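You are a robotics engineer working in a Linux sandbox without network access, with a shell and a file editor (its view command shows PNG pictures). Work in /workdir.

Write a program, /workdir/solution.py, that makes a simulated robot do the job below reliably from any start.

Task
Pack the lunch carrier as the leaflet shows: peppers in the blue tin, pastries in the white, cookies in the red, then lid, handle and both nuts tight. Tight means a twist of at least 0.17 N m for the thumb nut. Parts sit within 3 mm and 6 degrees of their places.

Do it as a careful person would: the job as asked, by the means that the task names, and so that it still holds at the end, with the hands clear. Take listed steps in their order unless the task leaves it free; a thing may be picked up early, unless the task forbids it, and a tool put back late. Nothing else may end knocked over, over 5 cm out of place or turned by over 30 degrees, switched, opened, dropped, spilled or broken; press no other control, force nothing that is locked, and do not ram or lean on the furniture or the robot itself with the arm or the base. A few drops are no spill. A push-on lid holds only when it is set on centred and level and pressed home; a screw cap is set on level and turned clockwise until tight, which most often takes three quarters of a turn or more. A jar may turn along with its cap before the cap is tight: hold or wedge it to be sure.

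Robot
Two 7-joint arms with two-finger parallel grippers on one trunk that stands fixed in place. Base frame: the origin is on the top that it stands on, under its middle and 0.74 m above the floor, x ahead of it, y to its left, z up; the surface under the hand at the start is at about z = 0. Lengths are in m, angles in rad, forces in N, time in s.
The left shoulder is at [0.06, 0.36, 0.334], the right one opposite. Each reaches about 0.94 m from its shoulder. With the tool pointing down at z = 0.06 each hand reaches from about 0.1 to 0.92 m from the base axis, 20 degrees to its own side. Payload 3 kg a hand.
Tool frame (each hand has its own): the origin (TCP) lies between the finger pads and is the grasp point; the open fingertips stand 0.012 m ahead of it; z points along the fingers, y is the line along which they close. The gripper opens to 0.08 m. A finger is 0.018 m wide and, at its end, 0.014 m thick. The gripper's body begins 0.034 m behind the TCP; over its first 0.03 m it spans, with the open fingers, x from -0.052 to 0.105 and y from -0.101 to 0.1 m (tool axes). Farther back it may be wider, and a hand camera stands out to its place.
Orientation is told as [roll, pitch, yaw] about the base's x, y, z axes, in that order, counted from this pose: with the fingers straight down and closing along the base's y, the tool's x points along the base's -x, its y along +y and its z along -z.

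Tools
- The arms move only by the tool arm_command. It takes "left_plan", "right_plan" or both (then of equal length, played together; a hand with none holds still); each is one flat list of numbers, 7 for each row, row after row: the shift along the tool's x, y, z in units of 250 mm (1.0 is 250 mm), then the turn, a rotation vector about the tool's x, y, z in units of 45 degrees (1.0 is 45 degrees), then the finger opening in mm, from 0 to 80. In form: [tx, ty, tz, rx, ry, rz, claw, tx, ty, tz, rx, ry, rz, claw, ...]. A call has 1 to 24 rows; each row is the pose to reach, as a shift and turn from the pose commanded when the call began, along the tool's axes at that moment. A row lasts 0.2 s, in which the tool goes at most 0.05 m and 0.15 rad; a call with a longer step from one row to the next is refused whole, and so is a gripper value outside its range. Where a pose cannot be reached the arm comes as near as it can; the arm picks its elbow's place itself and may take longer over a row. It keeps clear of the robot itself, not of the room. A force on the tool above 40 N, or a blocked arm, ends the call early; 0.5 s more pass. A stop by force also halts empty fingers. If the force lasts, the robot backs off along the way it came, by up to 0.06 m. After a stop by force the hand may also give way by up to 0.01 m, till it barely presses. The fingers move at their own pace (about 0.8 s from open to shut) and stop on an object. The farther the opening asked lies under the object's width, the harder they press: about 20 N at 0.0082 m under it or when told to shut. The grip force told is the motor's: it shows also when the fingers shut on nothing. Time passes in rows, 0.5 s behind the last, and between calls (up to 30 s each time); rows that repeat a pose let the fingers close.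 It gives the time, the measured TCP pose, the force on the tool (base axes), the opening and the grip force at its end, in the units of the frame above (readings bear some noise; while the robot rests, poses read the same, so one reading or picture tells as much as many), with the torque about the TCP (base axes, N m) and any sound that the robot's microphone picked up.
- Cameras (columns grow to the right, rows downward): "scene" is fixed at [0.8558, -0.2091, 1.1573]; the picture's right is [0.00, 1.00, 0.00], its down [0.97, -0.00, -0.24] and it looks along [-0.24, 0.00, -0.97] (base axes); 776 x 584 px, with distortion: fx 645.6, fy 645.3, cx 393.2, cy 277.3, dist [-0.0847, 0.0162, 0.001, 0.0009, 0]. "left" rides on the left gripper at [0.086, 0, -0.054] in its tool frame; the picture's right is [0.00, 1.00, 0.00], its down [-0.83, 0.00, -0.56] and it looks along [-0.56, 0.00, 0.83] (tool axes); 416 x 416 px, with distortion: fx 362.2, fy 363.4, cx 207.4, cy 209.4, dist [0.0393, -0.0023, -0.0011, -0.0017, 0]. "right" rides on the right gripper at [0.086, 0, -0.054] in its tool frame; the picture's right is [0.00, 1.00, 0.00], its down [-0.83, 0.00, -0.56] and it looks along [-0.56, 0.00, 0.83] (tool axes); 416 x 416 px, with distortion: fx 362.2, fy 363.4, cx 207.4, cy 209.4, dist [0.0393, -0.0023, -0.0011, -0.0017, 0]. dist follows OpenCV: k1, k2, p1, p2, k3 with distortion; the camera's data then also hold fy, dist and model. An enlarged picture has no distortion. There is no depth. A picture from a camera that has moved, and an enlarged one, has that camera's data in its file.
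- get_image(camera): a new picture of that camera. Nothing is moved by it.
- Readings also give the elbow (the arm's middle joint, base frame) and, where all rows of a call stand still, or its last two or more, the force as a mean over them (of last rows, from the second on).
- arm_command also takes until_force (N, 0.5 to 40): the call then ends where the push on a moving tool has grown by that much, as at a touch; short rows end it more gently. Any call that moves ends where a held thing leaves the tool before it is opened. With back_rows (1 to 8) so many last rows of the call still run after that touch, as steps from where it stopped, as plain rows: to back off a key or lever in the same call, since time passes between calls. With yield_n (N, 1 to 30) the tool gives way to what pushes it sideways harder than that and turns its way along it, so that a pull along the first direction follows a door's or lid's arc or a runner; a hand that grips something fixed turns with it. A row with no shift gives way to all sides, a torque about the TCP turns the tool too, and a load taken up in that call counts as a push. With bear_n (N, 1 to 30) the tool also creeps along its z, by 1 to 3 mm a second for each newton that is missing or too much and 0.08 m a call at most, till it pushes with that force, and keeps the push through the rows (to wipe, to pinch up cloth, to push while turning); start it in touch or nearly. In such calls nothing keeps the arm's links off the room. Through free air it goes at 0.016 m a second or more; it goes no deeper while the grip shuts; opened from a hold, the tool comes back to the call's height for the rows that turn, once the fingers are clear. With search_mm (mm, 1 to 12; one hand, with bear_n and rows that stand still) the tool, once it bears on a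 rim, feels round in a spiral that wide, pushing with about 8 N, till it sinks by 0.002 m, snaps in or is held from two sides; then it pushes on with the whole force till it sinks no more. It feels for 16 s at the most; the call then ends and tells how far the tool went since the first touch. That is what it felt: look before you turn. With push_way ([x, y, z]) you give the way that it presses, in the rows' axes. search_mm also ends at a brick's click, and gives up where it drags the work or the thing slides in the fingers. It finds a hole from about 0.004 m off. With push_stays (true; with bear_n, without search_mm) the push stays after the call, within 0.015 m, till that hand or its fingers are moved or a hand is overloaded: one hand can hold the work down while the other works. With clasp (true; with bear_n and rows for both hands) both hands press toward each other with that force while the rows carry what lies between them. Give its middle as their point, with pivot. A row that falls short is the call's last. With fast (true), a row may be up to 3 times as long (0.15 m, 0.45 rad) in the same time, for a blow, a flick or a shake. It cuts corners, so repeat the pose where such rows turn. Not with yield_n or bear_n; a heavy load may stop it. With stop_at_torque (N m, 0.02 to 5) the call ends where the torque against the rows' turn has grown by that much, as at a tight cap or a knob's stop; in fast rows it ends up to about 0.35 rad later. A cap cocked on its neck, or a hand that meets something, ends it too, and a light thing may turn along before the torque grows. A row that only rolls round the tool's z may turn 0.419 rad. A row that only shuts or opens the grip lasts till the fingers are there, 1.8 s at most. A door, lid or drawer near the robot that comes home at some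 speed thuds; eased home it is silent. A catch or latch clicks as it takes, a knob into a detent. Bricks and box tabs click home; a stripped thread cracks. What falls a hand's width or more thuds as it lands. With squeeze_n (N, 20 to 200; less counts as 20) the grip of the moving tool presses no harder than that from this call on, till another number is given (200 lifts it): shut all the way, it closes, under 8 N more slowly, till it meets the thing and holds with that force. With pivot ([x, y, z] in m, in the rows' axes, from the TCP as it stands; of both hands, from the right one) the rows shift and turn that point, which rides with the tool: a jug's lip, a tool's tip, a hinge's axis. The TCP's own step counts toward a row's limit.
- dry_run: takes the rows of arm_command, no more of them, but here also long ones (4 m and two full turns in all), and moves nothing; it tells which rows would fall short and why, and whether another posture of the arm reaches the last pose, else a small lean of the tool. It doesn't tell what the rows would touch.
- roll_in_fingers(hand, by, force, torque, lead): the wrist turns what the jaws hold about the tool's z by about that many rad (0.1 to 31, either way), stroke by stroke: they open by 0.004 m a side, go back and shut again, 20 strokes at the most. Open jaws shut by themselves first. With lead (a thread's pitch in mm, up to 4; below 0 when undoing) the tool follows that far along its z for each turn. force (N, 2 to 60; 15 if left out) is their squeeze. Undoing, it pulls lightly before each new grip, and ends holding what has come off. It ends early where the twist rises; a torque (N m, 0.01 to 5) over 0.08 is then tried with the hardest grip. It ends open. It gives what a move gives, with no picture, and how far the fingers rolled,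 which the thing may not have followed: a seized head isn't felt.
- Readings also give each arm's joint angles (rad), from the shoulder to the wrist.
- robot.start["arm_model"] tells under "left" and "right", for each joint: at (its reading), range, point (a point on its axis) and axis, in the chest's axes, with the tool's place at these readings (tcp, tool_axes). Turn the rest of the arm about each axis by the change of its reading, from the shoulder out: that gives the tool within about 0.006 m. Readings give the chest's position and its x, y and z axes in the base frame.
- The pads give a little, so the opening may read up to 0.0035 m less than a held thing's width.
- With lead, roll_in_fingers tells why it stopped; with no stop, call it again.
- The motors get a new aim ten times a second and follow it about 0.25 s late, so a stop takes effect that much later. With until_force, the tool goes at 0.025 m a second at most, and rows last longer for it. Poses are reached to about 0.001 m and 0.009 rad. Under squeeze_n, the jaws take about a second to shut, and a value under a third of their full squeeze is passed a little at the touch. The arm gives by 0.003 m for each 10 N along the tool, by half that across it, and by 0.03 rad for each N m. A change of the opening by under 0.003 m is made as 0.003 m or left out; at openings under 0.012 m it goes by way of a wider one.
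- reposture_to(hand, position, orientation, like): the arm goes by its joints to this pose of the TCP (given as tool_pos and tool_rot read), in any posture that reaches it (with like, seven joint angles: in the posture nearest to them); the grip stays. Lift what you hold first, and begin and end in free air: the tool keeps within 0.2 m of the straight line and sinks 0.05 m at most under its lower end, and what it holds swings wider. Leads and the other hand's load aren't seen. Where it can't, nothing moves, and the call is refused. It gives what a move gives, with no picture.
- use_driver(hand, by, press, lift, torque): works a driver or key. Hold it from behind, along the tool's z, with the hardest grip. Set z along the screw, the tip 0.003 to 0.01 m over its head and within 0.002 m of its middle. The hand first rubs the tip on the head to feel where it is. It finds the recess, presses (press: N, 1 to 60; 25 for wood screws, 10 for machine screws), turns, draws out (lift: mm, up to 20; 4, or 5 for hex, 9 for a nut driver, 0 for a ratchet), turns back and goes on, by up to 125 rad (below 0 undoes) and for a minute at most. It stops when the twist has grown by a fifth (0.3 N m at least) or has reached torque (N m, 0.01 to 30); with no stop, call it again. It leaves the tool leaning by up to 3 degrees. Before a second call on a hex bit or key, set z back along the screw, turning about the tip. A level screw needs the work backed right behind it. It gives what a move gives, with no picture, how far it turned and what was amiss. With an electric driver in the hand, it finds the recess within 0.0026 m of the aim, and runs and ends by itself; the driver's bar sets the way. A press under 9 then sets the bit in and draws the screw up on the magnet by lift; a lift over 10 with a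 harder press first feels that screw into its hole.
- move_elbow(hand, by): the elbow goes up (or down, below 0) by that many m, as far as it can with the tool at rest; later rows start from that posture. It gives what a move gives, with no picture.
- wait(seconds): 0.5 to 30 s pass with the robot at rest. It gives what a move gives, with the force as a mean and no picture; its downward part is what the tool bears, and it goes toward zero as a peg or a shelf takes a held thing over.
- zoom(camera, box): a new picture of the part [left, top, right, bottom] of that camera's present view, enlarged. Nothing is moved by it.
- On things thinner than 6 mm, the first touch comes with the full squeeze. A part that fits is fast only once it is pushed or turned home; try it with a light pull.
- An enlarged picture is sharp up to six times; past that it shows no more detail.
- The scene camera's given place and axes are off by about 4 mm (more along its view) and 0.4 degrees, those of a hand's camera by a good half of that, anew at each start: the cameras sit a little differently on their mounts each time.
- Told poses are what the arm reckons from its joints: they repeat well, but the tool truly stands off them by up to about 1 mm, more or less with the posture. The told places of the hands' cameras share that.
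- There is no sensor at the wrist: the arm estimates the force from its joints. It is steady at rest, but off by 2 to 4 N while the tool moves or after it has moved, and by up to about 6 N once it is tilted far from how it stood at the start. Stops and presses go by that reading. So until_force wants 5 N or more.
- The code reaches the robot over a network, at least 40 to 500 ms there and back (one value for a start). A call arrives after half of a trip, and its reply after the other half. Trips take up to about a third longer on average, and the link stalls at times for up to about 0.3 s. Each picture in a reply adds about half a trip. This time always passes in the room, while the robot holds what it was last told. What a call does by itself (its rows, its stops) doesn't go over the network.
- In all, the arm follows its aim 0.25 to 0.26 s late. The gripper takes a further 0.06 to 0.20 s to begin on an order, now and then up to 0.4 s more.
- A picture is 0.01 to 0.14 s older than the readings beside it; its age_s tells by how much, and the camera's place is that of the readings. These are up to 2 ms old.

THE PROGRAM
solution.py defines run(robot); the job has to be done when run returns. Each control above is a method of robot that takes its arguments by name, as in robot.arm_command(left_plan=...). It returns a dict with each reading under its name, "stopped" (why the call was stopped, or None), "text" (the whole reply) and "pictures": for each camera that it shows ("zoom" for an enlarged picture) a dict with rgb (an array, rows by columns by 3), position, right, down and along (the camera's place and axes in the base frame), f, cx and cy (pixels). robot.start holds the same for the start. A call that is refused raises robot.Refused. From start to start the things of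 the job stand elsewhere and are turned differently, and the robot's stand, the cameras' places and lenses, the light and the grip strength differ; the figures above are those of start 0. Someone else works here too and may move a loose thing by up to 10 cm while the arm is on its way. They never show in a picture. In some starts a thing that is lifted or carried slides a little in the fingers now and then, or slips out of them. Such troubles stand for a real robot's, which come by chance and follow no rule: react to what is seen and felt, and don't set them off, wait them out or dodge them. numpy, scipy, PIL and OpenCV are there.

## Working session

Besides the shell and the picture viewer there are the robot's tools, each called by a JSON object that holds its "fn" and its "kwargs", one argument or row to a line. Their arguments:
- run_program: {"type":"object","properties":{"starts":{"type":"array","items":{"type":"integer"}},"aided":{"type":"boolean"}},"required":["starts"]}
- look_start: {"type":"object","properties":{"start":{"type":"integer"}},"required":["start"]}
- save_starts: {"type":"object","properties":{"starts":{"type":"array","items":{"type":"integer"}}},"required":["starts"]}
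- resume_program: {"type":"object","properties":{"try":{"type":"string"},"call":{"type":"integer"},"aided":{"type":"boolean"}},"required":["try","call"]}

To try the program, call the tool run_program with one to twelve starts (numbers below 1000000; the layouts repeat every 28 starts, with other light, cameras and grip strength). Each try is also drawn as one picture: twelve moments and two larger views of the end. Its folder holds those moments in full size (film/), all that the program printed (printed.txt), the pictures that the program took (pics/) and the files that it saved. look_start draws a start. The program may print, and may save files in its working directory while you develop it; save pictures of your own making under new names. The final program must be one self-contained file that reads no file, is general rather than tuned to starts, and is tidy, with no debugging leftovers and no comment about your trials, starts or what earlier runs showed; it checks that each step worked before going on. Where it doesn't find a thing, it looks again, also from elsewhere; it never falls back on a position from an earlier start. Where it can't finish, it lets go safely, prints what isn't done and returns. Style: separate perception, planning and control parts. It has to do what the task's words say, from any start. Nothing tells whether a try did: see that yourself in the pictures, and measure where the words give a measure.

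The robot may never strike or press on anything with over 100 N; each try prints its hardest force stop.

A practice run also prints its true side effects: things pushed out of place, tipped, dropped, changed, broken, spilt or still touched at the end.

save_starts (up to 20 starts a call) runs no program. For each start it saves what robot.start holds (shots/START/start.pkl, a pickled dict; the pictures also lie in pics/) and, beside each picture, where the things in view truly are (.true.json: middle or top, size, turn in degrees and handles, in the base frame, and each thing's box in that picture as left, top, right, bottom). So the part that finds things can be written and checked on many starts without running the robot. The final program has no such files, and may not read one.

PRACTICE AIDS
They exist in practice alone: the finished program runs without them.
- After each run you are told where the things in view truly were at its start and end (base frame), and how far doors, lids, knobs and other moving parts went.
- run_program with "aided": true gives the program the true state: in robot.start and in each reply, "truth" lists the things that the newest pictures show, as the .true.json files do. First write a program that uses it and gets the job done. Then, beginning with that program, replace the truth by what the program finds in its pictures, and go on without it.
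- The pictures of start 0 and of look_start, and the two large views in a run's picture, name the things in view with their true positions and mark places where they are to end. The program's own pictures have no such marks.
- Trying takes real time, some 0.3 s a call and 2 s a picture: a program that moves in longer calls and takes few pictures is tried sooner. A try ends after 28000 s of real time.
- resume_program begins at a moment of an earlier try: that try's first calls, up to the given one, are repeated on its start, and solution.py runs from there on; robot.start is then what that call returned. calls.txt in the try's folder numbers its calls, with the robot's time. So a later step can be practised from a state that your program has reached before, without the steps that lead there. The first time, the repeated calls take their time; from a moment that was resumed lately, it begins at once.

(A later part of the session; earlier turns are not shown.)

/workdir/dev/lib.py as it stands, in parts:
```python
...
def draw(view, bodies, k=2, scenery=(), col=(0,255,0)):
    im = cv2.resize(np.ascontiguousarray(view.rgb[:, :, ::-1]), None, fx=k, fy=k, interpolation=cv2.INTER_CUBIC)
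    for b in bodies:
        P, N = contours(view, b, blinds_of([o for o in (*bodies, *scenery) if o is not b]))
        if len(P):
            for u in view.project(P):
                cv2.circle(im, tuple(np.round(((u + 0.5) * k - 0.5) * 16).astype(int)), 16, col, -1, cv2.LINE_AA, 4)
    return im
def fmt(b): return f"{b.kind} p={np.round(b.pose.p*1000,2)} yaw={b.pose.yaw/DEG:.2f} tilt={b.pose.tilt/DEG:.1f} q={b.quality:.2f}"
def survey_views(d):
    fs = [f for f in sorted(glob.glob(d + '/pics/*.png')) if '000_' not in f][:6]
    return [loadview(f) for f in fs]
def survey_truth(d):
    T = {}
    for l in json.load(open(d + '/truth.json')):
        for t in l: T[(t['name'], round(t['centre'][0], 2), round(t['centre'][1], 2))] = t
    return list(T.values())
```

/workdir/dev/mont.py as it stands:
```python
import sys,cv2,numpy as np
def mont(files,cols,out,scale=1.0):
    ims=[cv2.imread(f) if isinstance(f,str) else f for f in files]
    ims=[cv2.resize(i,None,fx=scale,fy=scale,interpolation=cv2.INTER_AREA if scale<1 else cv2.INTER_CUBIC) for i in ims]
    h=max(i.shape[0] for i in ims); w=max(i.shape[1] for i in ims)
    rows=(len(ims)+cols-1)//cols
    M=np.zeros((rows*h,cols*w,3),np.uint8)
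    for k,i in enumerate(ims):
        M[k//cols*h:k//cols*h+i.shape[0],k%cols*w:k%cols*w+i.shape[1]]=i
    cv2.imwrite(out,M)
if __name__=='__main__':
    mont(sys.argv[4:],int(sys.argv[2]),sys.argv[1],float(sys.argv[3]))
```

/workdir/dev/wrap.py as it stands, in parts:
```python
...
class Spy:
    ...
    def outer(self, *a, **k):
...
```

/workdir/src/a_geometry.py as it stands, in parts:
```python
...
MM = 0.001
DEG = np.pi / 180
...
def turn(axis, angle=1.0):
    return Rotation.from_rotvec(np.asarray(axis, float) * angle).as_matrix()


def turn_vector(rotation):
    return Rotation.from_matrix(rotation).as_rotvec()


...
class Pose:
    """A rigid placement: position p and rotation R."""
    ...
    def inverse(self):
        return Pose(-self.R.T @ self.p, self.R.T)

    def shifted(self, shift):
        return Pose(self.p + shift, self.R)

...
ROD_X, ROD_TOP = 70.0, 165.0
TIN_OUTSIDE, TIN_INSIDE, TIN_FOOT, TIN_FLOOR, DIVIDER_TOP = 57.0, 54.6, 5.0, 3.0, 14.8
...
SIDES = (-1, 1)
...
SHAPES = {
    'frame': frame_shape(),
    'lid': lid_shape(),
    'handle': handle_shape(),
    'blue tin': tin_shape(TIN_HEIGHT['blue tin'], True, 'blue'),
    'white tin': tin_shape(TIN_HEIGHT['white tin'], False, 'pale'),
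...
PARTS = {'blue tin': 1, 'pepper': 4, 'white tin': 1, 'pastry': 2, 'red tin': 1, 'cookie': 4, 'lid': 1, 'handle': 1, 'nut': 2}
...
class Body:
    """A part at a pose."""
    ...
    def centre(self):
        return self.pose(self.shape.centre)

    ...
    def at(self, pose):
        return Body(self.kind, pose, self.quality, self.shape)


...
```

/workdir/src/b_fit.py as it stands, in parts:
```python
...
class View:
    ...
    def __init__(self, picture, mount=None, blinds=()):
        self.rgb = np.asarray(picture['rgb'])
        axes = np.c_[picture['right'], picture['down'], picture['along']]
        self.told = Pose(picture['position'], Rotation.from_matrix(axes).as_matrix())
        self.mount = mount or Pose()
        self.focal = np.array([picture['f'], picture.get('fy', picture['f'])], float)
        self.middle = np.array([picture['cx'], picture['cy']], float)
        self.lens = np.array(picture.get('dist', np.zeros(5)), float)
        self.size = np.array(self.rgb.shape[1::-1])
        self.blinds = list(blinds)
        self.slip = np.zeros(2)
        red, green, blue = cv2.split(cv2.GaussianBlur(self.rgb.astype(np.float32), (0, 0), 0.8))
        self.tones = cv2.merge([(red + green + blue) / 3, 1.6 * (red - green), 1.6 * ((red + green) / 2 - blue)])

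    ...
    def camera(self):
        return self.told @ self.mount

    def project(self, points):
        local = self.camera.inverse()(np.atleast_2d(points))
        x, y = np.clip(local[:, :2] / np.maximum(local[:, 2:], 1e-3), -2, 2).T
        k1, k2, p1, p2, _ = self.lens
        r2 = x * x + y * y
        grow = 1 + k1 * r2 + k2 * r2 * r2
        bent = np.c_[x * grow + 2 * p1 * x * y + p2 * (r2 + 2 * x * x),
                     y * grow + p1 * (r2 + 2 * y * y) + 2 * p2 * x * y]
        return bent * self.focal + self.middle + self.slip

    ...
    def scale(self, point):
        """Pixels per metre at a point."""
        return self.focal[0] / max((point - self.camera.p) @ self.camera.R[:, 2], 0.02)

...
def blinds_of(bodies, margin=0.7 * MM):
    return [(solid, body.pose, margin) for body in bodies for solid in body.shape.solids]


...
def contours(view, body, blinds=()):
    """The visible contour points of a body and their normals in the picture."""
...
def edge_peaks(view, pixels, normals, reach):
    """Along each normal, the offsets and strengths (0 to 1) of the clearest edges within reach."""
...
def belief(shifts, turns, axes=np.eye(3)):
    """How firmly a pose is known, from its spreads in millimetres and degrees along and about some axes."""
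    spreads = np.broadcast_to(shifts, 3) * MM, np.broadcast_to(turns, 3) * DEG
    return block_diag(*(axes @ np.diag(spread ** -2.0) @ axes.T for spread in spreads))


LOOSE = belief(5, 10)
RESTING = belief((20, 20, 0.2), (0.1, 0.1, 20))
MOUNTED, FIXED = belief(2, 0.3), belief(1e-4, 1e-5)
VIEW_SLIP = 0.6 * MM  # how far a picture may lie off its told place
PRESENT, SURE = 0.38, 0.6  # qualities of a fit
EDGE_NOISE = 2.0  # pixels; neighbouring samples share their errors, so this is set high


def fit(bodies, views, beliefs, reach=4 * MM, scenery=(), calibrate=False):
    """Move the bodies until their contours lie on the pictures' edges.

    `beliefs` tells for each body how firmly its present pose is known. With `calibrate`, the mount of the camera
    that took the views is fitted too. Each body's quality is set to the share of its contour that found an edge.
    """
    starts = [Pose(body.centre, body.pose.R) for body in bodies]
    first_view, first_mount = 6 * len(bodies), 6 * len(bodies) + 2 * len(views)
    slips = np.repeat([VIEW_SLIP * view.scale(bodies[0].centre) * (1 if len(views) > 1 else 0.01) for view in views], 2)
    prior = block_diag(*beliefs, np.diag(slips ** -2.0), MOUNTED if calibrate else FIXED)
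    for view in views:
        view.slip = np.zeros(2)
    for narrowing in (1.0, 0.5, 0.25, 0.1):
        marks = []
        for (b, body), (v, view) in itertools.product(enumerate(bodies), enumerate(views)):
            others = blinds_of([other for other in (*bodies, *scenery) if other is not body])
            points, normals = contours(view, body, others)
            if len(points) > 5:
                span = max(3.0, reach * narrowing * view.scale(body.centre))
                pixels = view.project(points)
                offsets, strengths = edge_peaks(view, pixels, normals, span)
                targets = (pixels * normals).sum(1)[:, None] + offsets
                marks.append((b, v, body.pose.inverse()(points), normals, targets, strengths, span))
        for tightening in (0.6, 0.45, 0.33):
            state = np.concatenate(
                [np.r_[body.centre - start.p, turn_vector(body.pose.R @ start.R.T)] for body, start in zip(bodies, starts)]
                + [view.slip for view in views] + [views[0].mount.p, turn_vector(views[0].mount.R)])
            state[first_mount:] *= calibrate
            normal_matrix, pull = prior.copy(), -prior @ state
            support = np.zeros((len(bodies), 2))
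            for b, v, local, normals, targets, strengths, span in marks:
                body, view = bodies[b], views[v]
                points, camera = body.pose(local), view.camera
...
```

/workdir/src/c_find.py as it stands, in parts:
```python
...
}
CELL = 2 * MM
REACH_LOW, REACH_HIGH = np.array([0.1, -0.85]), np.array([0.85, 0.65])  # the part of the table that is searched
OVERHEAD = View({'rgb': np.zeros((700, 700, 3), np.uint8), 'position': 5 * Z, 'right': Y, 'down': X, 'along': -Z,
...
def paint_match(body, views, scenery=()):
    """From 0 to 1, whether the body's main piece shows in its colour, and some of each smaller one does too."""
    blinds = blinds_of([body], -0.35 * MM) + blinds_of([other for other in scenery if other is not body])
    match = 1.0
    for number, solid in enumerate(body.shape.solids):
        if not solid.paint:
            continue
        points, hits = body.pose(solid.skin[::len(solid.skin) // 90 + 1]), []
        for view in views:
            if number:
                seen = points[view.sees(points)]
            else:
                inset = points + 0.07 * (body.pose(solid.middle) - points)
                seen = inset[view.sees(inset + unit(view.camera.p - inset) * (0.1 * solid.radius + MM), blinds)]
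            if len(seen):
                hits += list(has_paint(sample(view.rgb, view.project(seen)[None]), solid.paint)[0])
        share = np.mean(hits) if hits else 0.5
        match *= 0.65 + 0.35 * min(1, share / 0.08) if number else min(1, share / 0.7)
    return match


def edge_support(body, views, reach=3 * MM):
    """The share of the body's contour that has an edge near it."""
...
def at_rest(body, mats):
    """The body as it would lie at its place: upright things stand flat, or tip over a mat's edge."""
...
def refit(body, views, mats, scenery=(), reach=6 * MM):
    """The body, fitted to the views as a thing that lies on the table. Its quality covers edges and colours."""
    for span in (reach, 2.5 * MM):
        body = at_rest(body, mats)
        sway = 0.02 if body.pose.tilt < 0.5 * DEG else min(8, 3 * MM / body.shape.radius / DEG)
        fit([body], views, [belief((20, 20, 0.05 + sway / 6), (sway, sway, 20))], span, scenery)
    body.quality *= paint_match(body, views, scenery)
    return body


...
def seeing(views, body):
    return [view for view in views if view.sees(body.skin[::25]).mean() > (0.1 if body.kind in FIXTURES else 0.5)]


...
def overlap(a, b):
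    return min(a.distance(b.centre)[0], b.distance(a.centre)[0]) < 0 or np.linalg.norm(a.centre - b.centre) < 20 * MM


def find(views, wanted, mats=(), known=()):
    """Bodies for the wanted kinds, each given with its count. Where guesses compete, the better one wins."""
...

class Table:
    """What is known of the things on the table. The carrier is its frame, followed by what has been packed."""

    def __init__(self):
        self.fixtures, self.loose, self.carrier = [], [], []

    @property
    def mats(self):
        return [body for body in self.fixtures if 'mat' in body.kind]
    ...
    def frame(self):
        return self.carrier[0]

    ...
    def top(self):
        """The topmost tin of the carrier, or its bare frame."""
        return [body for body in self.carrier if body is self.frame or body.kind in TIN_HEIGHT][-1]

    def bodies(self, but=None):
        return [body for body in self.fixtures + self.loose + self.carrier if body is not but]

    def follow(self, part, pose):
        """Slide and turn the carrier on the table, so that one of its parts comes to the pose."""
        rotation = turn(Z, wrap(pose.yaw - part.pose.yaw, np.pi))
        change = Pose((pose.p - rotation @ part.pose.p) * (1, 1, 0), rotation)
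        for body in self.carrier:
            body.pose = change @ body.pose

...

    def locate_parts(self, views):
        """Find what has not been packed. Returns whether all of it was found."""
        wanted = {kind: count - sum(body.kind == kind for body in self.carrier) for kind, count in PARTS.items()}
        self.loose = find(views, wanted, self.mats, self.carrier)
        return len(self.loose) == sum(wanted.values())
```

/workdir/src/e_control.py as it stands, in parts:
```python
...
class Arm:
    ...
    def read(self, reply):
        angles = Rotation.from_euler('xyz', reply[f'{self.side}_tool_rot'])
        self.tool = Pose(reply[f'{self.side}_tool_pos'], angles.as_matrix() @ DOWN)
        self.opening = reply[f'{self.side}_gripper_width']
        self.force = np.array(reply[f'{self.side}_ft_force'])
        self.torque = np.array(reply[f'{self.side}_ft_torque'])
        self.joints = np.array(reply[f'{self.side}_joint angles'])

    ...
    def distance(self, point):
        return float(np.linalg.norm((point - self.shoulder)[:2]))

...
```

View /workdir/runs/014_start26/fit034_gauge.jpg

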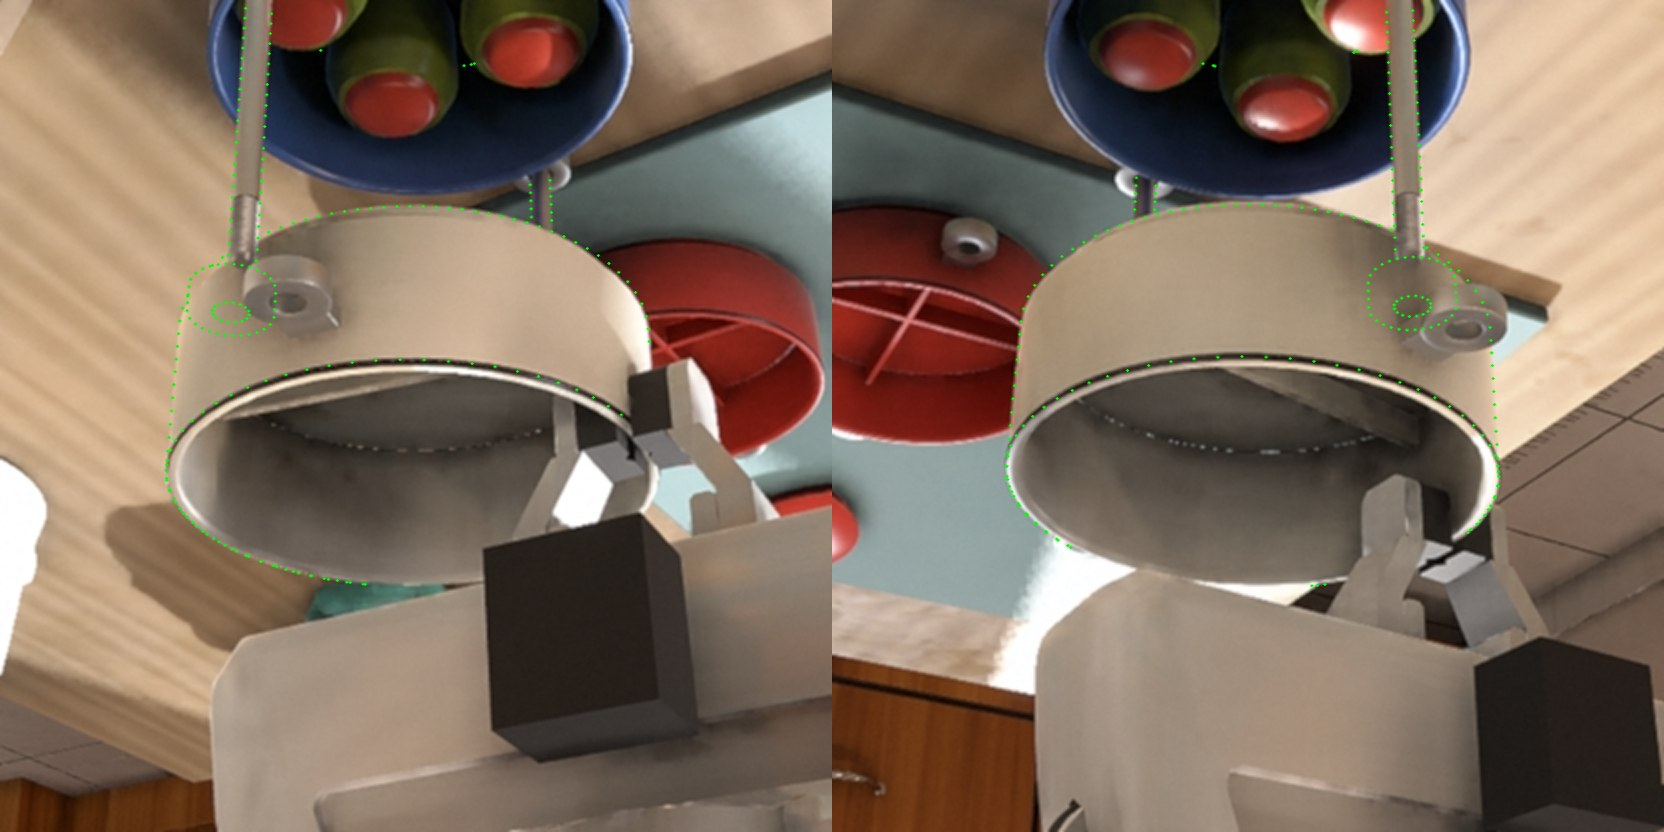

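```bash
cd /workdir && ls runs/014_start26/pics | grep png | tr '\n' ' '; python3 - <<'EOF'
import json,glob
for s in range(28):
    fs=glob.glob(f'shots/{s}/pics/*scene.true.json') or glob.glob(f'shots/{s}/*scene*.true.json')
    T=json.load(open(fs[0]))
    T=T if isinstance(T,list) else list(T.values())[0]
    print(s,[(t['centre'][:2],t.get('turn_deg',t.get('yaw_deg'))) for t in T if 'frame' in t['name']], end='; ')
print(T[0])
EOF
```

```text
000_left.png 000_right.png 000_scene.png 002_left.png 003_right.png 006_left.png 007_right.png 009_left.png 010_right.png 014_zoom.png 017_zoom.png 019_zoom.png 023_zoom.png 026_zoom.png 028_zoom.png 033_right.png 038_right.png 041_zoom.png 045_zoom.png 048_zoom.png 053_zoom.png 058_zoom.png 060_zoom.png 066_left.png 072_left.png 074_zoom.png 075_left.png 083_zoom.png 089_left.png 094_left.png 096_zoom.png 097_left.png 105_zoom.png 111_left.png 116_left.png 118_zoom.png 119_left.png 127_zoom.png 131_left.png 136_left.png 138_zoom.png 139_left.png 147_zoom.png 153_right.png 157_right.png 159_zoom.png 164_zoom.png 166_zoom.png 171_zoom.png 177_zoom.png 179_zoom.png 184_zoom.png Traceback (most recent call last):
  File "<stdin>", line 6, in <module>
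TypeError: 'float' object is not iterable
```

```bash
cd /workdir && ls shots/0 shots/0/pics; head -c 900 shots/0/pics/*scene.true.json
```

```text
shots/0:
pics
start.pkl

shots/0/pics:
000_left.json
000_left.png
000_left.true.json
000_right.json
000_right.png
000_right.true.json
000_scene.json
000_scene.png
000_scene.true.json
{"time_s": 0.0, "things": [{"name": "carrier frame", "centre": [0.47, -0.183, 0.082], "size": [0.16, 0.114, 0.165], "yaw": 16.0, "tilt": 0, "foot_top_z": [0.0, 0.165], "box": [399, 199, 439, 269]}, {"name": "blue food tin", "centre": [0.604, -0.414, 0.036], "size": [0.158, 0.114, 0.056], "yaw": 4.0, "tilt": 0, "foot_top_z": [0.008, 0.064], "box": [248, 249, 317, 336]}, {"name": "white food tin", "centre": [0.617, -0.621, 0.03], "size": [0.158, 0.114, 0.044], "yaw": 69.0, "tilt": 0, "foot_top_z": [0.008, 0.052], "box": [129, 268, 208, 335]}, {"name": "red food tin", "centre": [0.377, -0.409, 0.026], "size": [0.158, 0.114, 0.036], "yaw": 169.0, "tilt": 0, "foot_top_z": [0.008, 0.044], "box": [260, 138, 323, 216]}, {"name": "stuffed pepper", "centre": [0.638, -0.098, 0.019], "size": [0.04, 0.04, 0.041], "yaw": 173.0, "tilt": 86, "foot_top_z": [-0.01, 0.049], "box": [450, 302, 474, 325]}, {"
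```

```bash
cd /workdir && python3 - <<'EOF'
import json,glob
for s in range(28):
    T=json.load(open(f'shots/{s}/pics/000_scene.true.json'))['things']
    print(s,[(t['centre'][:2],t['yaw']) for t in T if 'frame' in t['name']], end='; ')
EOF
python3 - <<'EOF'
import cv2,numpy as np
ims=[cv2.imread(f'/workdir/runs/014_start26/pics/{n}_zoom.png') for n in ('045','164','083','048')]
print([i.shape for i in ims])
ims=[cv2.resize(i[::-1,::-1],(832,832),interpolation=cv2.INTER_CUBIC) for i in ims]
cv2.imwrite('/workdir/v/a.png',np.vstack([np.hstack(ims[:2]),np.hstack(ims[2:])]))
EOF
```

```text
0 [([0.47, -0.183], 16.0)]; 1 [([0.508, -0.178], 87.0)]; 2 [([0.506, -0.17], -153.0)]; 3 [([0.468, -0.189], 91.0)]; 4 [([0.539, -0.178], -128.0)]; 5 [([0.533, -0.181], -96.0)]; 6 [([0.54, -0.181], 84.0)]; 7 [([0.51, -0.155], 169.0)]; 8 [([0.451, -0.14], -178.0)]; 9 [([0.406, -0.188], 179.0)]; 10 [([0.47, -0.08], 90.0)]; 11 [([0.476, -0.166], 89.0)]; 12 [([0.453, -0.162], -15.0)]; 13 [([0.536, -0.18], 19.0)]; 14 [([0.503, -0.186], 78.0)]; 15 [([0.461, -0.195], 163.0)]; 16 [([0.463, -0.176], 97.0)]; 17 [([0.459, -0.163], 91.0)]; 18 [([0.433, -0.183], 177.0)]; 19 [([0.458, -0.191], -84.0)]; 20 [([0.464, -0.197], 88.0)]; 21 [([0.534, -0.18], -13.0)]; 22 [([0.419, -0.203], -165.0)]; 23 [([0.529, -0.185], -2.0)]; 24 [([0.48, -0.183], 110.0)]; 25 [([0.53, -0.174], -22.0)]; 26 [([0.46, -0.168], 91.0)]; 27 [([0.43, -0.215], -7.0)]; [(416, 416, 3), (416, 416, 3), (416, 416, 3), (416, 416, 3)]
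```

View /workdir/v/a.png

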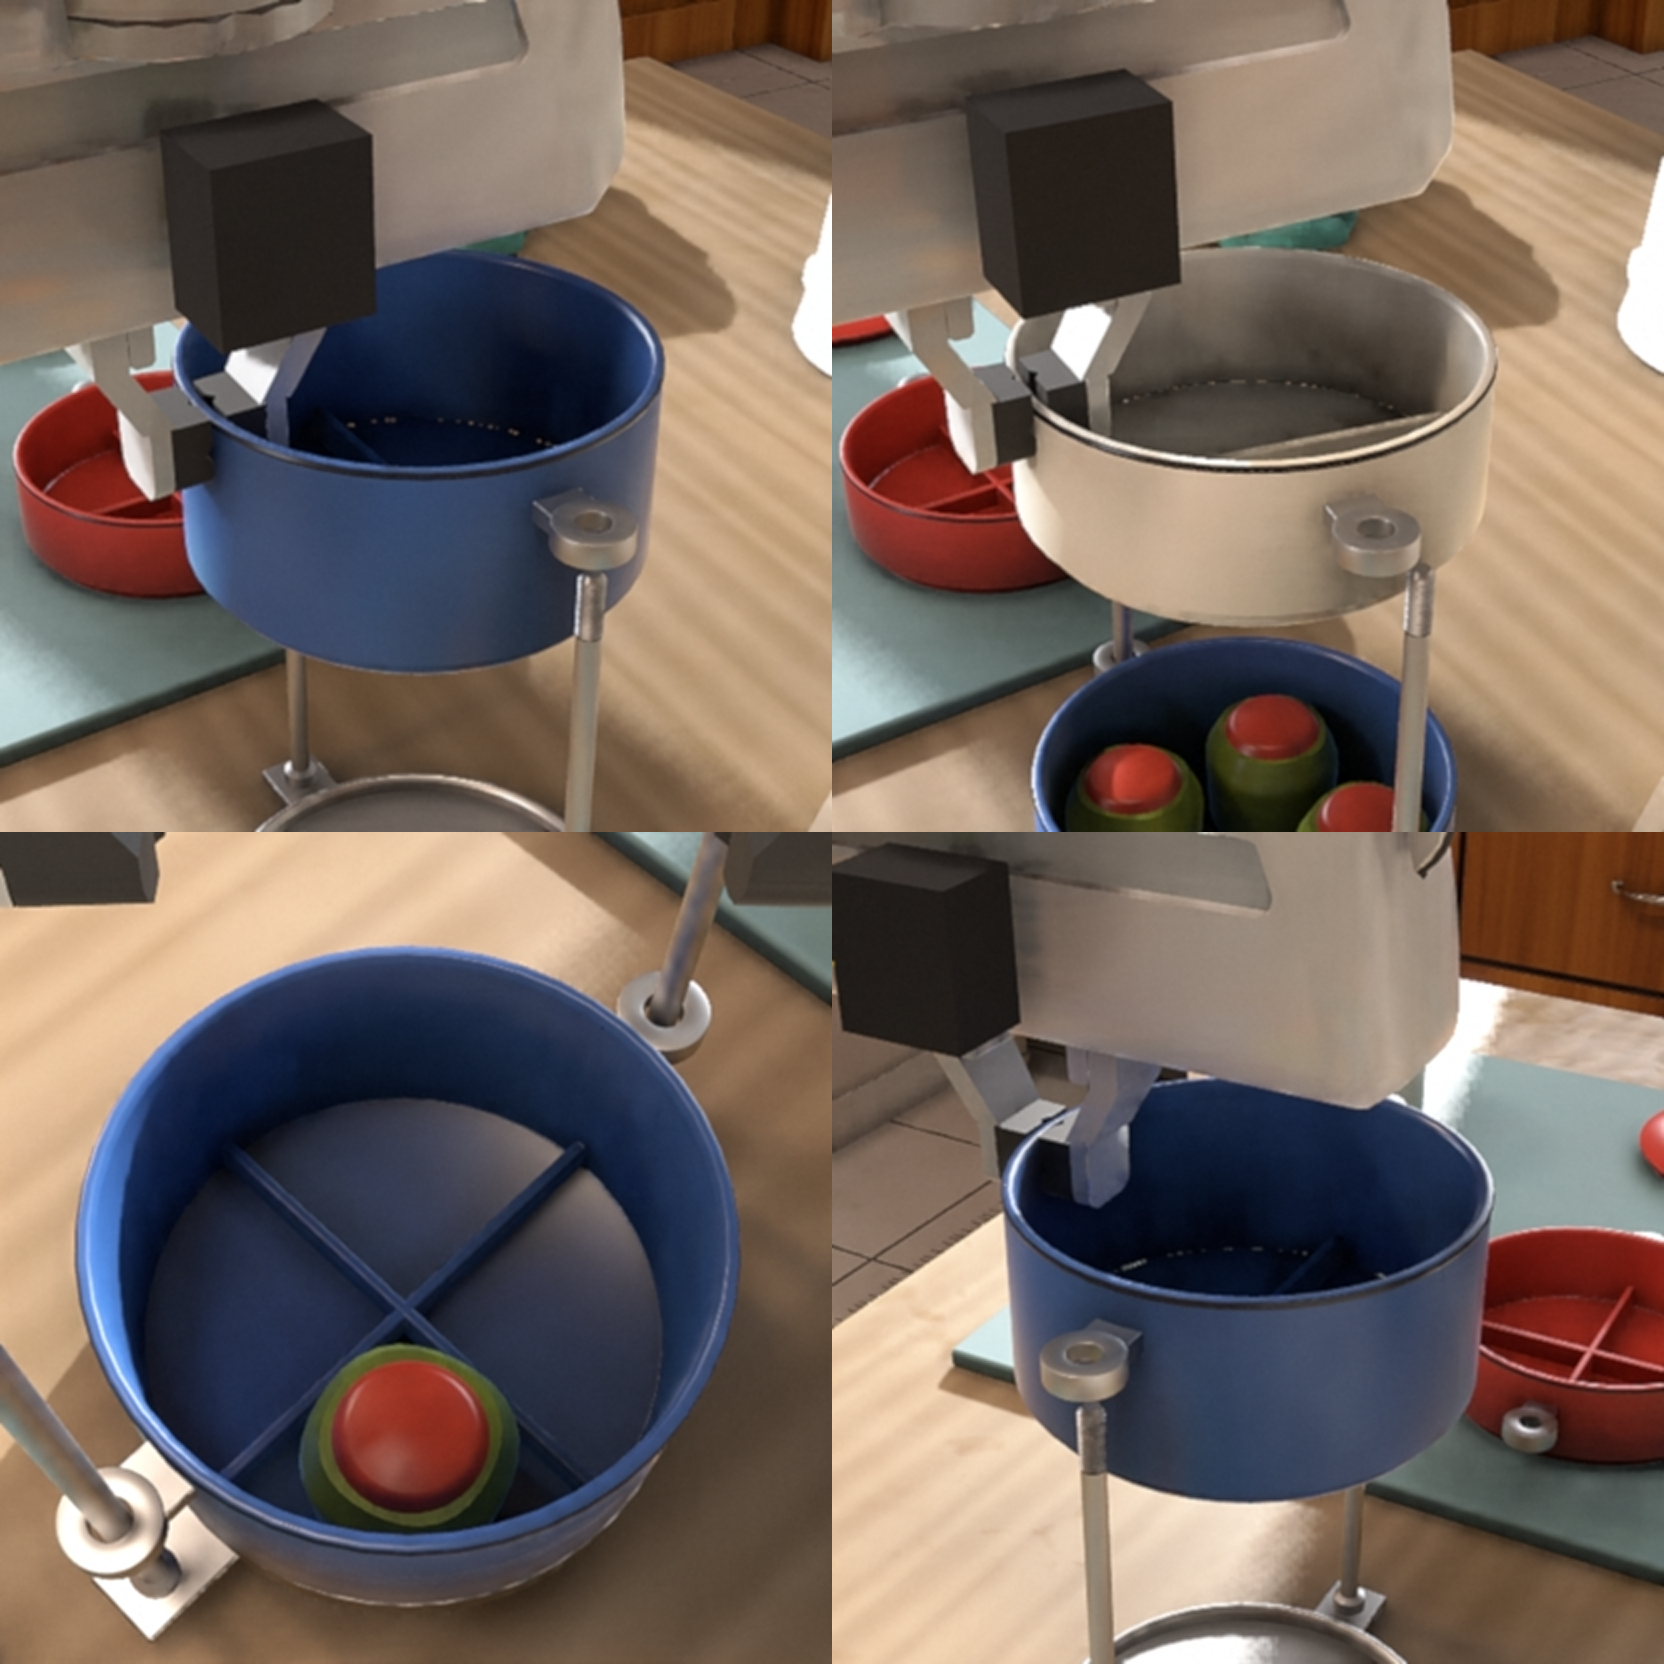

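```bash
cd /workdir && cat > dev/t11.py <<'EOF'
exec(open('/workdir/dev/lib.py').read())
np.set_printoptions(precision=2, suppress=True)
tiles=[]
for s in (10,22,25,14):
    d=f'runs/013_start{s}'; V=survey_views(d); T=survey_truth(d)
    DET=pickle.load(open(f'v/det{s}.pkl','rb')) if os.path.exists(f'v/det{s}.pkl') else None
    mats=[Body(t[0],Pose(t[1],t[2])) for t in DET['fixtures'] if 'mat' in t[0]] if DET else []
    for t in [t for t in T if 'pepper' in t['name'] and t['tilt']<5][:4]:
        b=Body('pepper',Pose(np.array(t['centre'])-Z*0.0207)); vs=seeing(V,b)
        b=refit(b,vs,mats); print(s,fmt(b),'paint',round(paint_match(b,vs),2),len(vs))
        for v in vs[:3]:
            k=6; u=v.project(b.centre)[0]; im=draw(v,[b],k); c=(u*k).astype(int); h=130
            im=cv2.copyMakeBorder(im,h,h,h,h,cv2.BORDER_CONSTANT)
            tiles.append(im[c[1]:c[1]+2*h,c[0]:c[0]+2*h][::-1,::-1])
tiles=tiles[:36]+[np.zeros_like(tiles[0])]*(-min(36,len(tiles))%6)
cv2.imwrite('v/a.png',np.vstack([np.hstack(tiles[i:i+6]) for i in range(0,len(tiles),6)]))
EOF
ls v/det*; python3 dev/t11.py
```

```text
v/det0.pkl
v/det10.pkl
v/det22.pkl
v/det25.pkl
10 pepper p=[660.5   51.38   8.  ] yaw=0.00 tilt=0.0 q=0.47 paint 0.71 2
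10 pepper p=[649.29 160.51   8.  ] yaw=0.00 tilt=0.0 q=0.54 paint 0.83 3
10 pepper p=[637.01 325.7    8.  ] yaw=0.00 tilt=0.0 q=0.59 paint 0.84 2
10 pepper p=[532.14 306.62   8.  ] yaw=-0.00 tilt=0.0 q=0.53 paint 0.75 2
22 pepper p=[667.89 -51.84   8.  ] yaw=-0.00 tilt=0.0 q=0.60 paint 0.86 2
22 pepper p=[653.56  52.87   8.  ] yaw=0.00 tilt=0.0 q=0.54 paint 0.75 2
22 pepper p=[472.04 147.19   8.  ] yaw=-0.00 tilt=0.0 q=0.35 paint 0.54 3
22 pepper p=[630.02 242.69   8.  ] yaw=0.00 tilt=0.0 q=0.68 paint 0.9 3
25 pepper p=[642.54  -2.79   8.  ] yaw=0.00 tilt=0.0 q=0.55 paint 0.82 2
25 pepper p=[628.63  59.24   8.  ] yaw=-0.00 tilt=0.0 q=0.49 paint 0.74 3
25 pepper p=[477.87 177.65   8.  ] yaw=-0.00 tilt=0.0 q=0.39 paint 0.66 3
25 pepper p=[604.53 195.01   8.  ] yaw=0.00 tilt=0.0 q=0.43 paint 0.67 3
14 pepper p=[634.74 -20.79   0.  ] yaw=0.00 tilt=0.0 q=0.59 paint 0.88 2
14 pepper p=[672.91 188.15   0.  ] yaw=0.00 tilt=0.0 q=0.55 paint 0.87 2
```

View /workdir/v/a.png

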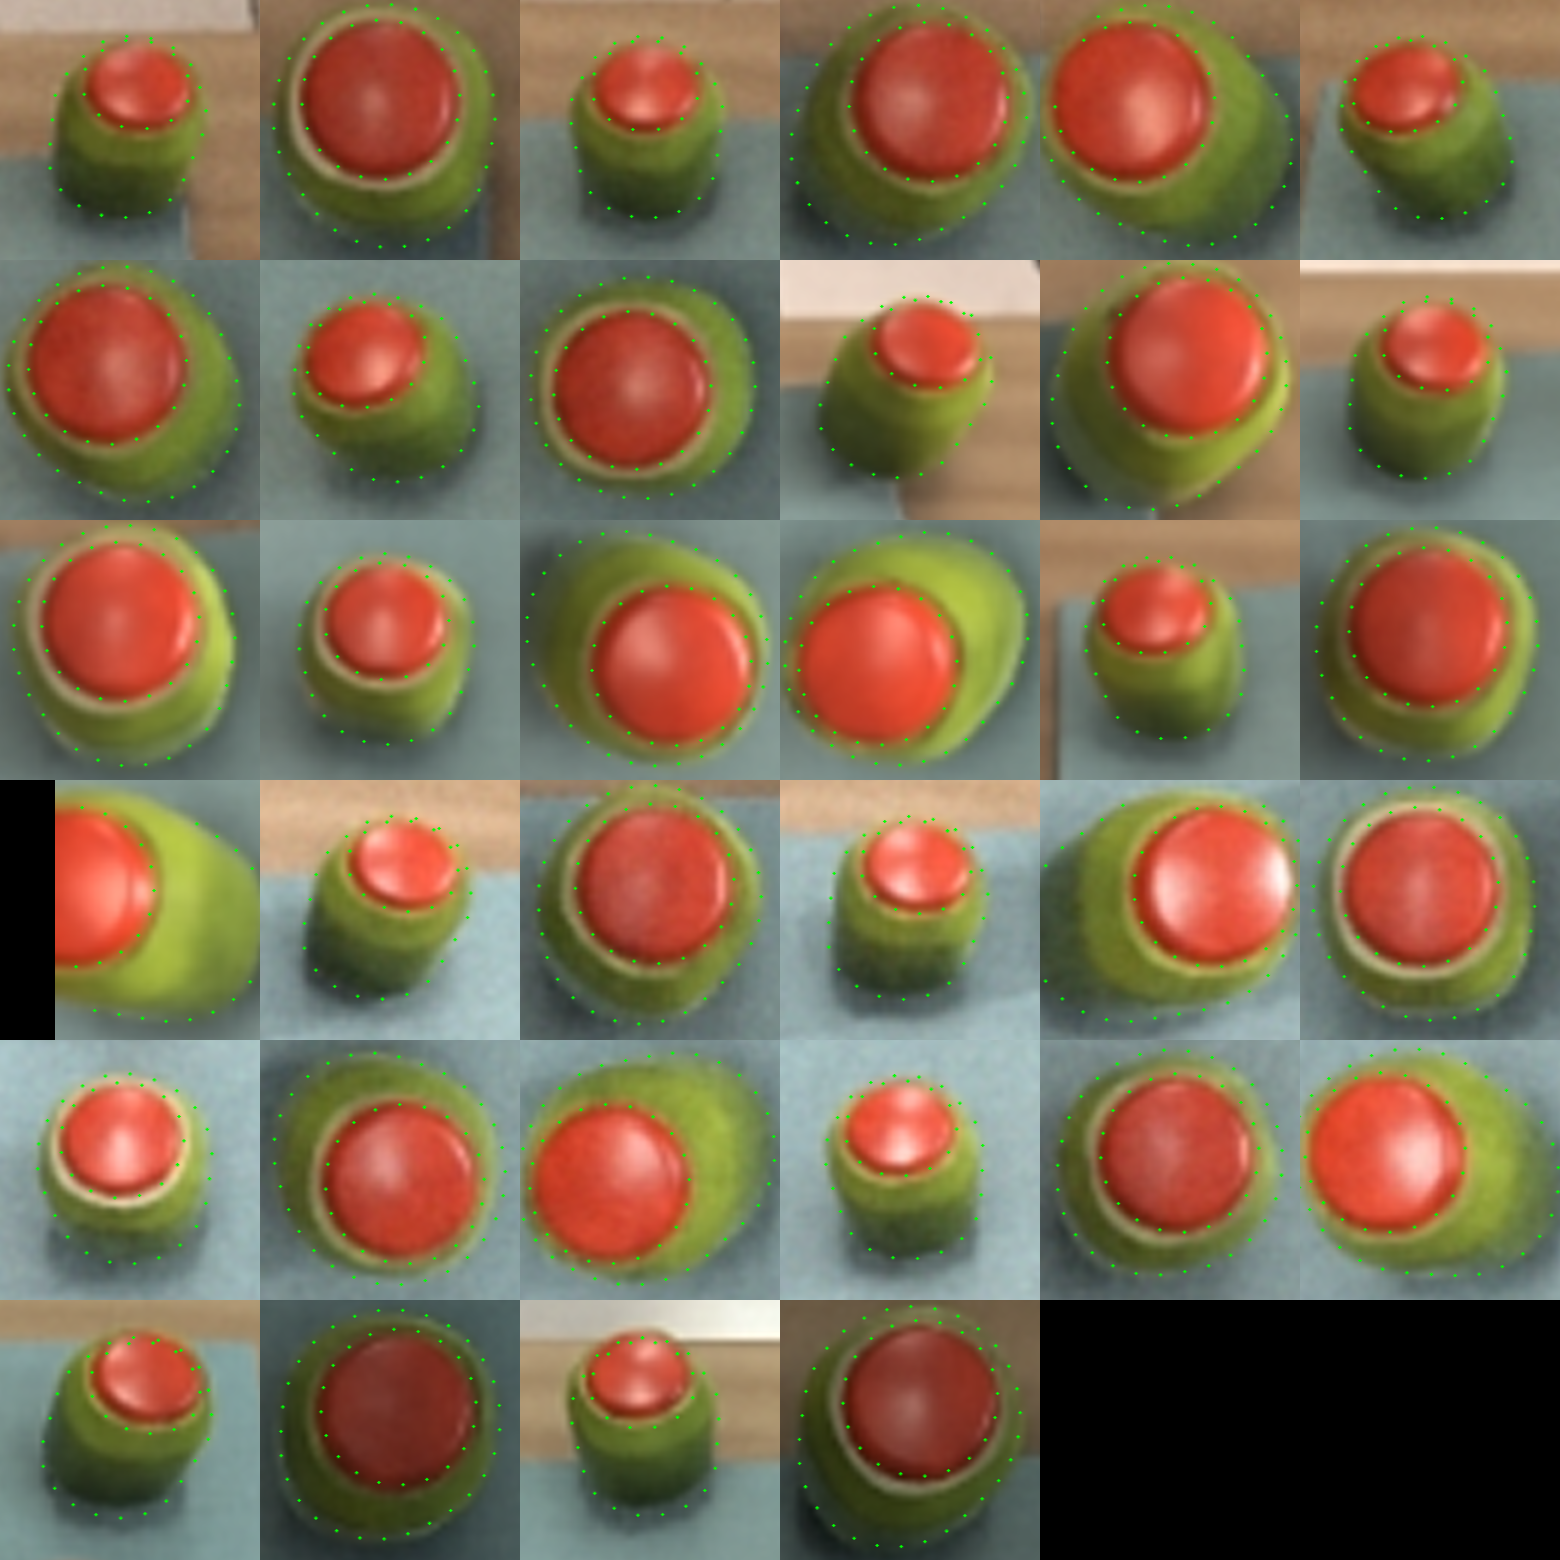

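```bash
cd /workdir
python3 - <<'EOF'
import re
p='/workdir/src/b_fit.py'; s=open(p).read()
s=s.replace("self.slip = np.zeros(2)\n        red","self.slip = np.zeros(3)\n        red")
s=s.replace("return self.told @ self.mount\n","return (self.told @ self.mount).shifted(self.slip)\n")
s=s.replace("self.middle + self.slip","self.middle")
s=s[:s.index("LOOSE = belief")]+'''LOOSE = belief(5, 10)
RESTING = belief((20, 20, 0.02), (0.01, 0.01, 20))  # flat on its support, anywhere
STANDING = belief((2.5, 2.5, 0.02), (0.01, 0.01, 1.5))  # flat on its support, about where it was last seen
MOUNTED, FIXED = belief(2, 0.3), belief(1e-4, 1e-5)
PRESENT = 0.38  # the least quality of a fit that counts
EDGE_NOISE = 2.0  # pixels; neighbouring samples share their errors, so this is set high


def fit(bodies, views, beliefs, reach=4 * MM, scenery=(), calibrate=False, nudge=()):
    """Move the bodies until their contours lie on the pictures' edges. Returns the merit of the outcome.

    `beliefs` tells for each body how firmly its present pose is known. Each view may slip off its told place a little;
    with `calibrate`, the mount of the camera that took them is fitted too. `nudge` offsets the start of the search.
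    Each body's quality is set to the share of its contour that found an edge.
    """
    starts = [Pose(body.centre, body.pose.R) for body in bodies]
    first_view, first_mount = 6 * len(bodies), 6 * len(bodies) + 3 * len(views)
    slip = (0.4 if calibrate else 1.2) * MM
    prior = block_diag(*beliefs, np.eye(3 * len(views)) / slip ** 2, MOUNTED if calibrate else FIXED)

    def offsets():
        moves = [np.r_[body.centre - start.p, turn_vector(body.pose.R @ start.R.T)] for body, start in zip(bodies, starts)]
        mount = np.r_[views[0].mount.p, turn_vector(views[0].mount.R)] * calibrate
        return np.concatenate(moves + [view.slip for view in views] + [mount])

    def move(change):
        for b, body in enumerate(bodies):
            rotation = turn(change[6 * b + 3:6 * b + 6]) @ body.pose.R
            body.pose = Pose(body.centre + change[6 * b:6 * b + 3] - rotation @ body.shape.centre, rotation)
        for v, view in enumerate(views):
            view.slip = view.slip + change[first_view + 3 * v:first_view + 3 * v + 3]
            if calibrate:
                view.mount = view.mount @ Pose(change[first_mount:first_mount + 3], turn(change[first_mount + 3:]))

    move(np.r_[nudge, np.zeros(len(prior) - len(nudge))] - offsets() * (np.arange(len(prior)) >= first_view))
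    for narrowing in (1.0, 0.5, 0.25, 0.1):
        marks = []
        for (b, body), (v, view) in itertools.product(enumerate(bodies), enumerate(views)):
            others = blinds_of([other for other in (*bodies, *scenery) if other is not body])
            points, normals = contours(view, body, others)
            if len(points) > 5:
                span = max(3.0, reach * narrowing * view.scale(body.centre))
                pixels = view.project(points)
                peaks, strengths = edge_peaks(view, pixels, normals, span)
                targets = (pixels * normals).sum(1)[:, None] + peaks
                marks.append((b, v, body.pose.inverse()(points), normals, targets, strengths, span))
        for tightening in (0.6, 0.45, 0.33):
            normal_matrix, pull, support = prior.copy(), -prior @ offsets(), np.zeros((len(bodies), 2))
            for b, v, local, normals, targets, strengths, span in marks:
                body, view = bodies[b], views[v]
                points, camera = body.pose(local), view.camera
                misses = targets - (view.project(points) * normals).sum(1)[:, None]
                likely = strengths * np.exp(-0.5 * (misses / (span * tightening)) ** 2)
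                miss = (likely * misses).sum(1) / (likely.sum(1) + 1e-9)
                weight = likely.sum(1) / (likely.sum(1) + 0.25) / max(EDGE_NOISE, span * tightening) ** 2
                seen = camera.inverse()(points)
                slope = np.c_[normals, -(normals * seen[:, :2]).sum(1) / seen[:, 2]] * view.focal[0] / seen[:, 2:]
                world = slope @ camera.R.T
                jacobian = np.c_[world, np.cross(points - body.centre, world), -world, -slope, -np.cross(seen, slope)]
                if body.shape.round:
                    jacobian[:, 3:6] -= np.outer(jacobian[:, 3:6] @ body.pose.R[:, 2], body.pose.R[:, 2])
                slots = np.r_[6 * b + np.arange(6), first_view + 3 * v + np.arange(3), first_mount + np.arange(6)]
                normal_matrix[np.ix_(slots, slots)] += jacobian.T @ (jacobian * weight[:, None])
                pull[slots] += jacobian.T @ (weight * miss)
                tolerance = max(1.2, 0.4 * MM * view.scale(body.centre))
                support[b] += (strengths * np.exp(-0.5 * (misses / tolerance) ** 2)).max(1).sum(), len(points)
            move(np.linalg.solve(normal_matrix, pull))
    for body, (found, sought) in zip(bodies, support):
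        body.quality = found / max(sought, 25)
    return sum(body.quality for body in bodies) - 0.003 * offsets() @ prior @ offsets()


def fit_well(bodies, views, beliefs, reach=4 * MM, scenery=(), calibrate=False):
    """Fit from several starts and keep the best outcome, since a contour may lock on to a neighbouring edge."""
    poses, nudges = [body.pose for body in bodies], [()]
    for b, (body, firmness) in enumerate(zip(bodies, beliefs)):
        for block, step in ((np.s_[:3], 4 * MM), (np.s_[3:], 5 * DEG))[:1 if body.shape.round else 2]:
            values, axes = np.linalg.eigh(firmness[block, block])
            nudges += [np.r_[np.zeros(6 * b + (block.start or 0)), side * step * axis]
                       for value, axis in zip(values, axes.T) if value ** -0.5 > 0.39 * step for side in SIDES]

    def merit(nudge):
        for body, pose in zip(bodies, poses):
            body.pose = pose
        return fit(bodies, views, beliefs, reach, scenery, calibrate, nudge)

    merit(max(nudges, key=merit))
'''
open(p,'w').write(s)

p='/workdir/src/c_find.py'; s=open(p).read()
s=s.replace("min(1, share / 0.7)","min(1, share / PAINT_SHARE.get(solid.paint, 0.7))")
s=s.replace("CELL = 2 * MM\n","PAINT_SHARE = {'green': 0.45}  # from above, little of a pepper's skin shows round its filling\nCELL = 2 * MM\n")
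s=s.replace('''    """The body, fitted to the views as a thing that lies on the table. Its quality covers edges and colours."""
    for span in (reach, 2.5 * MM):
        body = at_rest(body, mats)
''','''    """The body, fitted to the views as a thing that lies on the table or, with `mats` None, as high and as tilted
    as it is. Its quality covers edges and colours."""
    for span in (reach, 2.5 * MM):
        body = body.at(body.pose) if mats is None else at_rest(body, mats)
''')
s=s.replace('''class Table:''','''def find_lodged(views, kind, place, carrier):
    """A part that has come to rest on the carrier, in or near a place, at any slant; None if there is none."""
    shape, chance = SHAPES[kind], np.random.default_rng(0)
    guesses = [Body(kind, place)]
    for spread in np.repeat((0.1, 0.3, 1.0), (60, 200, 600 if shape.radius < 0.04 else 0)):
        rotation = turn(chance.normal(size=3) * spread * (1.0 if shape.radius < 0.04 else 0.5)) @ place.R
        shift = chance.normal(size=3) * spread * (0.025, 0.025, 0.015)
        guesses.append(Body(kind, Pose(place(shape.centre) + (*shift[:2], abs(shift[2])) - rotation @ shape.centre, rotation)))
    packed = [body for body in carrier if body.kind == kind]
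    scored = [(edge_support(guess, views) * paint_match(guess, views, carrier), guess) for guess in guesses
              if not any(overlap(guess, body) for body in packed)]
    shortlist = guesses[:1] + [guess for _, guess in sorted(scored, key=lambda entry: -entry[0])[:8]]
    for guess in shortlist:
        for reach in (6 * MM, 2.5 * MM):
            fit([guess], views, [LOOSE], reach, carrier)
        guess.quality *= paint_match(guess, views, carrier)
    found = [guess for guess in shortlist if guess.quality > PRESENT and guess.centre[2] > place(shape.centre)[2] - 5 * MM
             and not any(overlap(guess, body) for body in packed)]
    return max(found, key=lambda guess: guess.quality, default=None)


class Table:''')
s=s.replace('''    def follow(self''','''    def lodges(self, body):
        """Whether a loose part rests on the carrier and not on the table."""
        return np.linalg.norm((body.centre - self.frame.centre)[:2]) < (ROD_X + 10) * MM and body.pose.p[2] > TIN_FLOOR * MM \\
            and (body.centre[2] > 30 * MM or self.top.distance(body.centre)[0] < 0)

    def follow(self''')
s=s[:s.index("    def locate_parts")]+'''    def locate_parts(self, views):
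        """Find the parts that lie on the table. Returns whether all parts are accounted for."""
        lodged = [body for body in self.loose if self.lodges(body)]
        wanted = {kind: count - sum(body.kind == kind for body in self.carrier + lodged) for kind, count in PARTS.items()}
        self.loose = lodged + find(views, wanted, self.mats, self.carrier + lodged)
        return len(self.loose) - len(lodged) == sum(wanted.values())
'''
open(p,'w').write(s)
EOF
```

```text
(no output)
```

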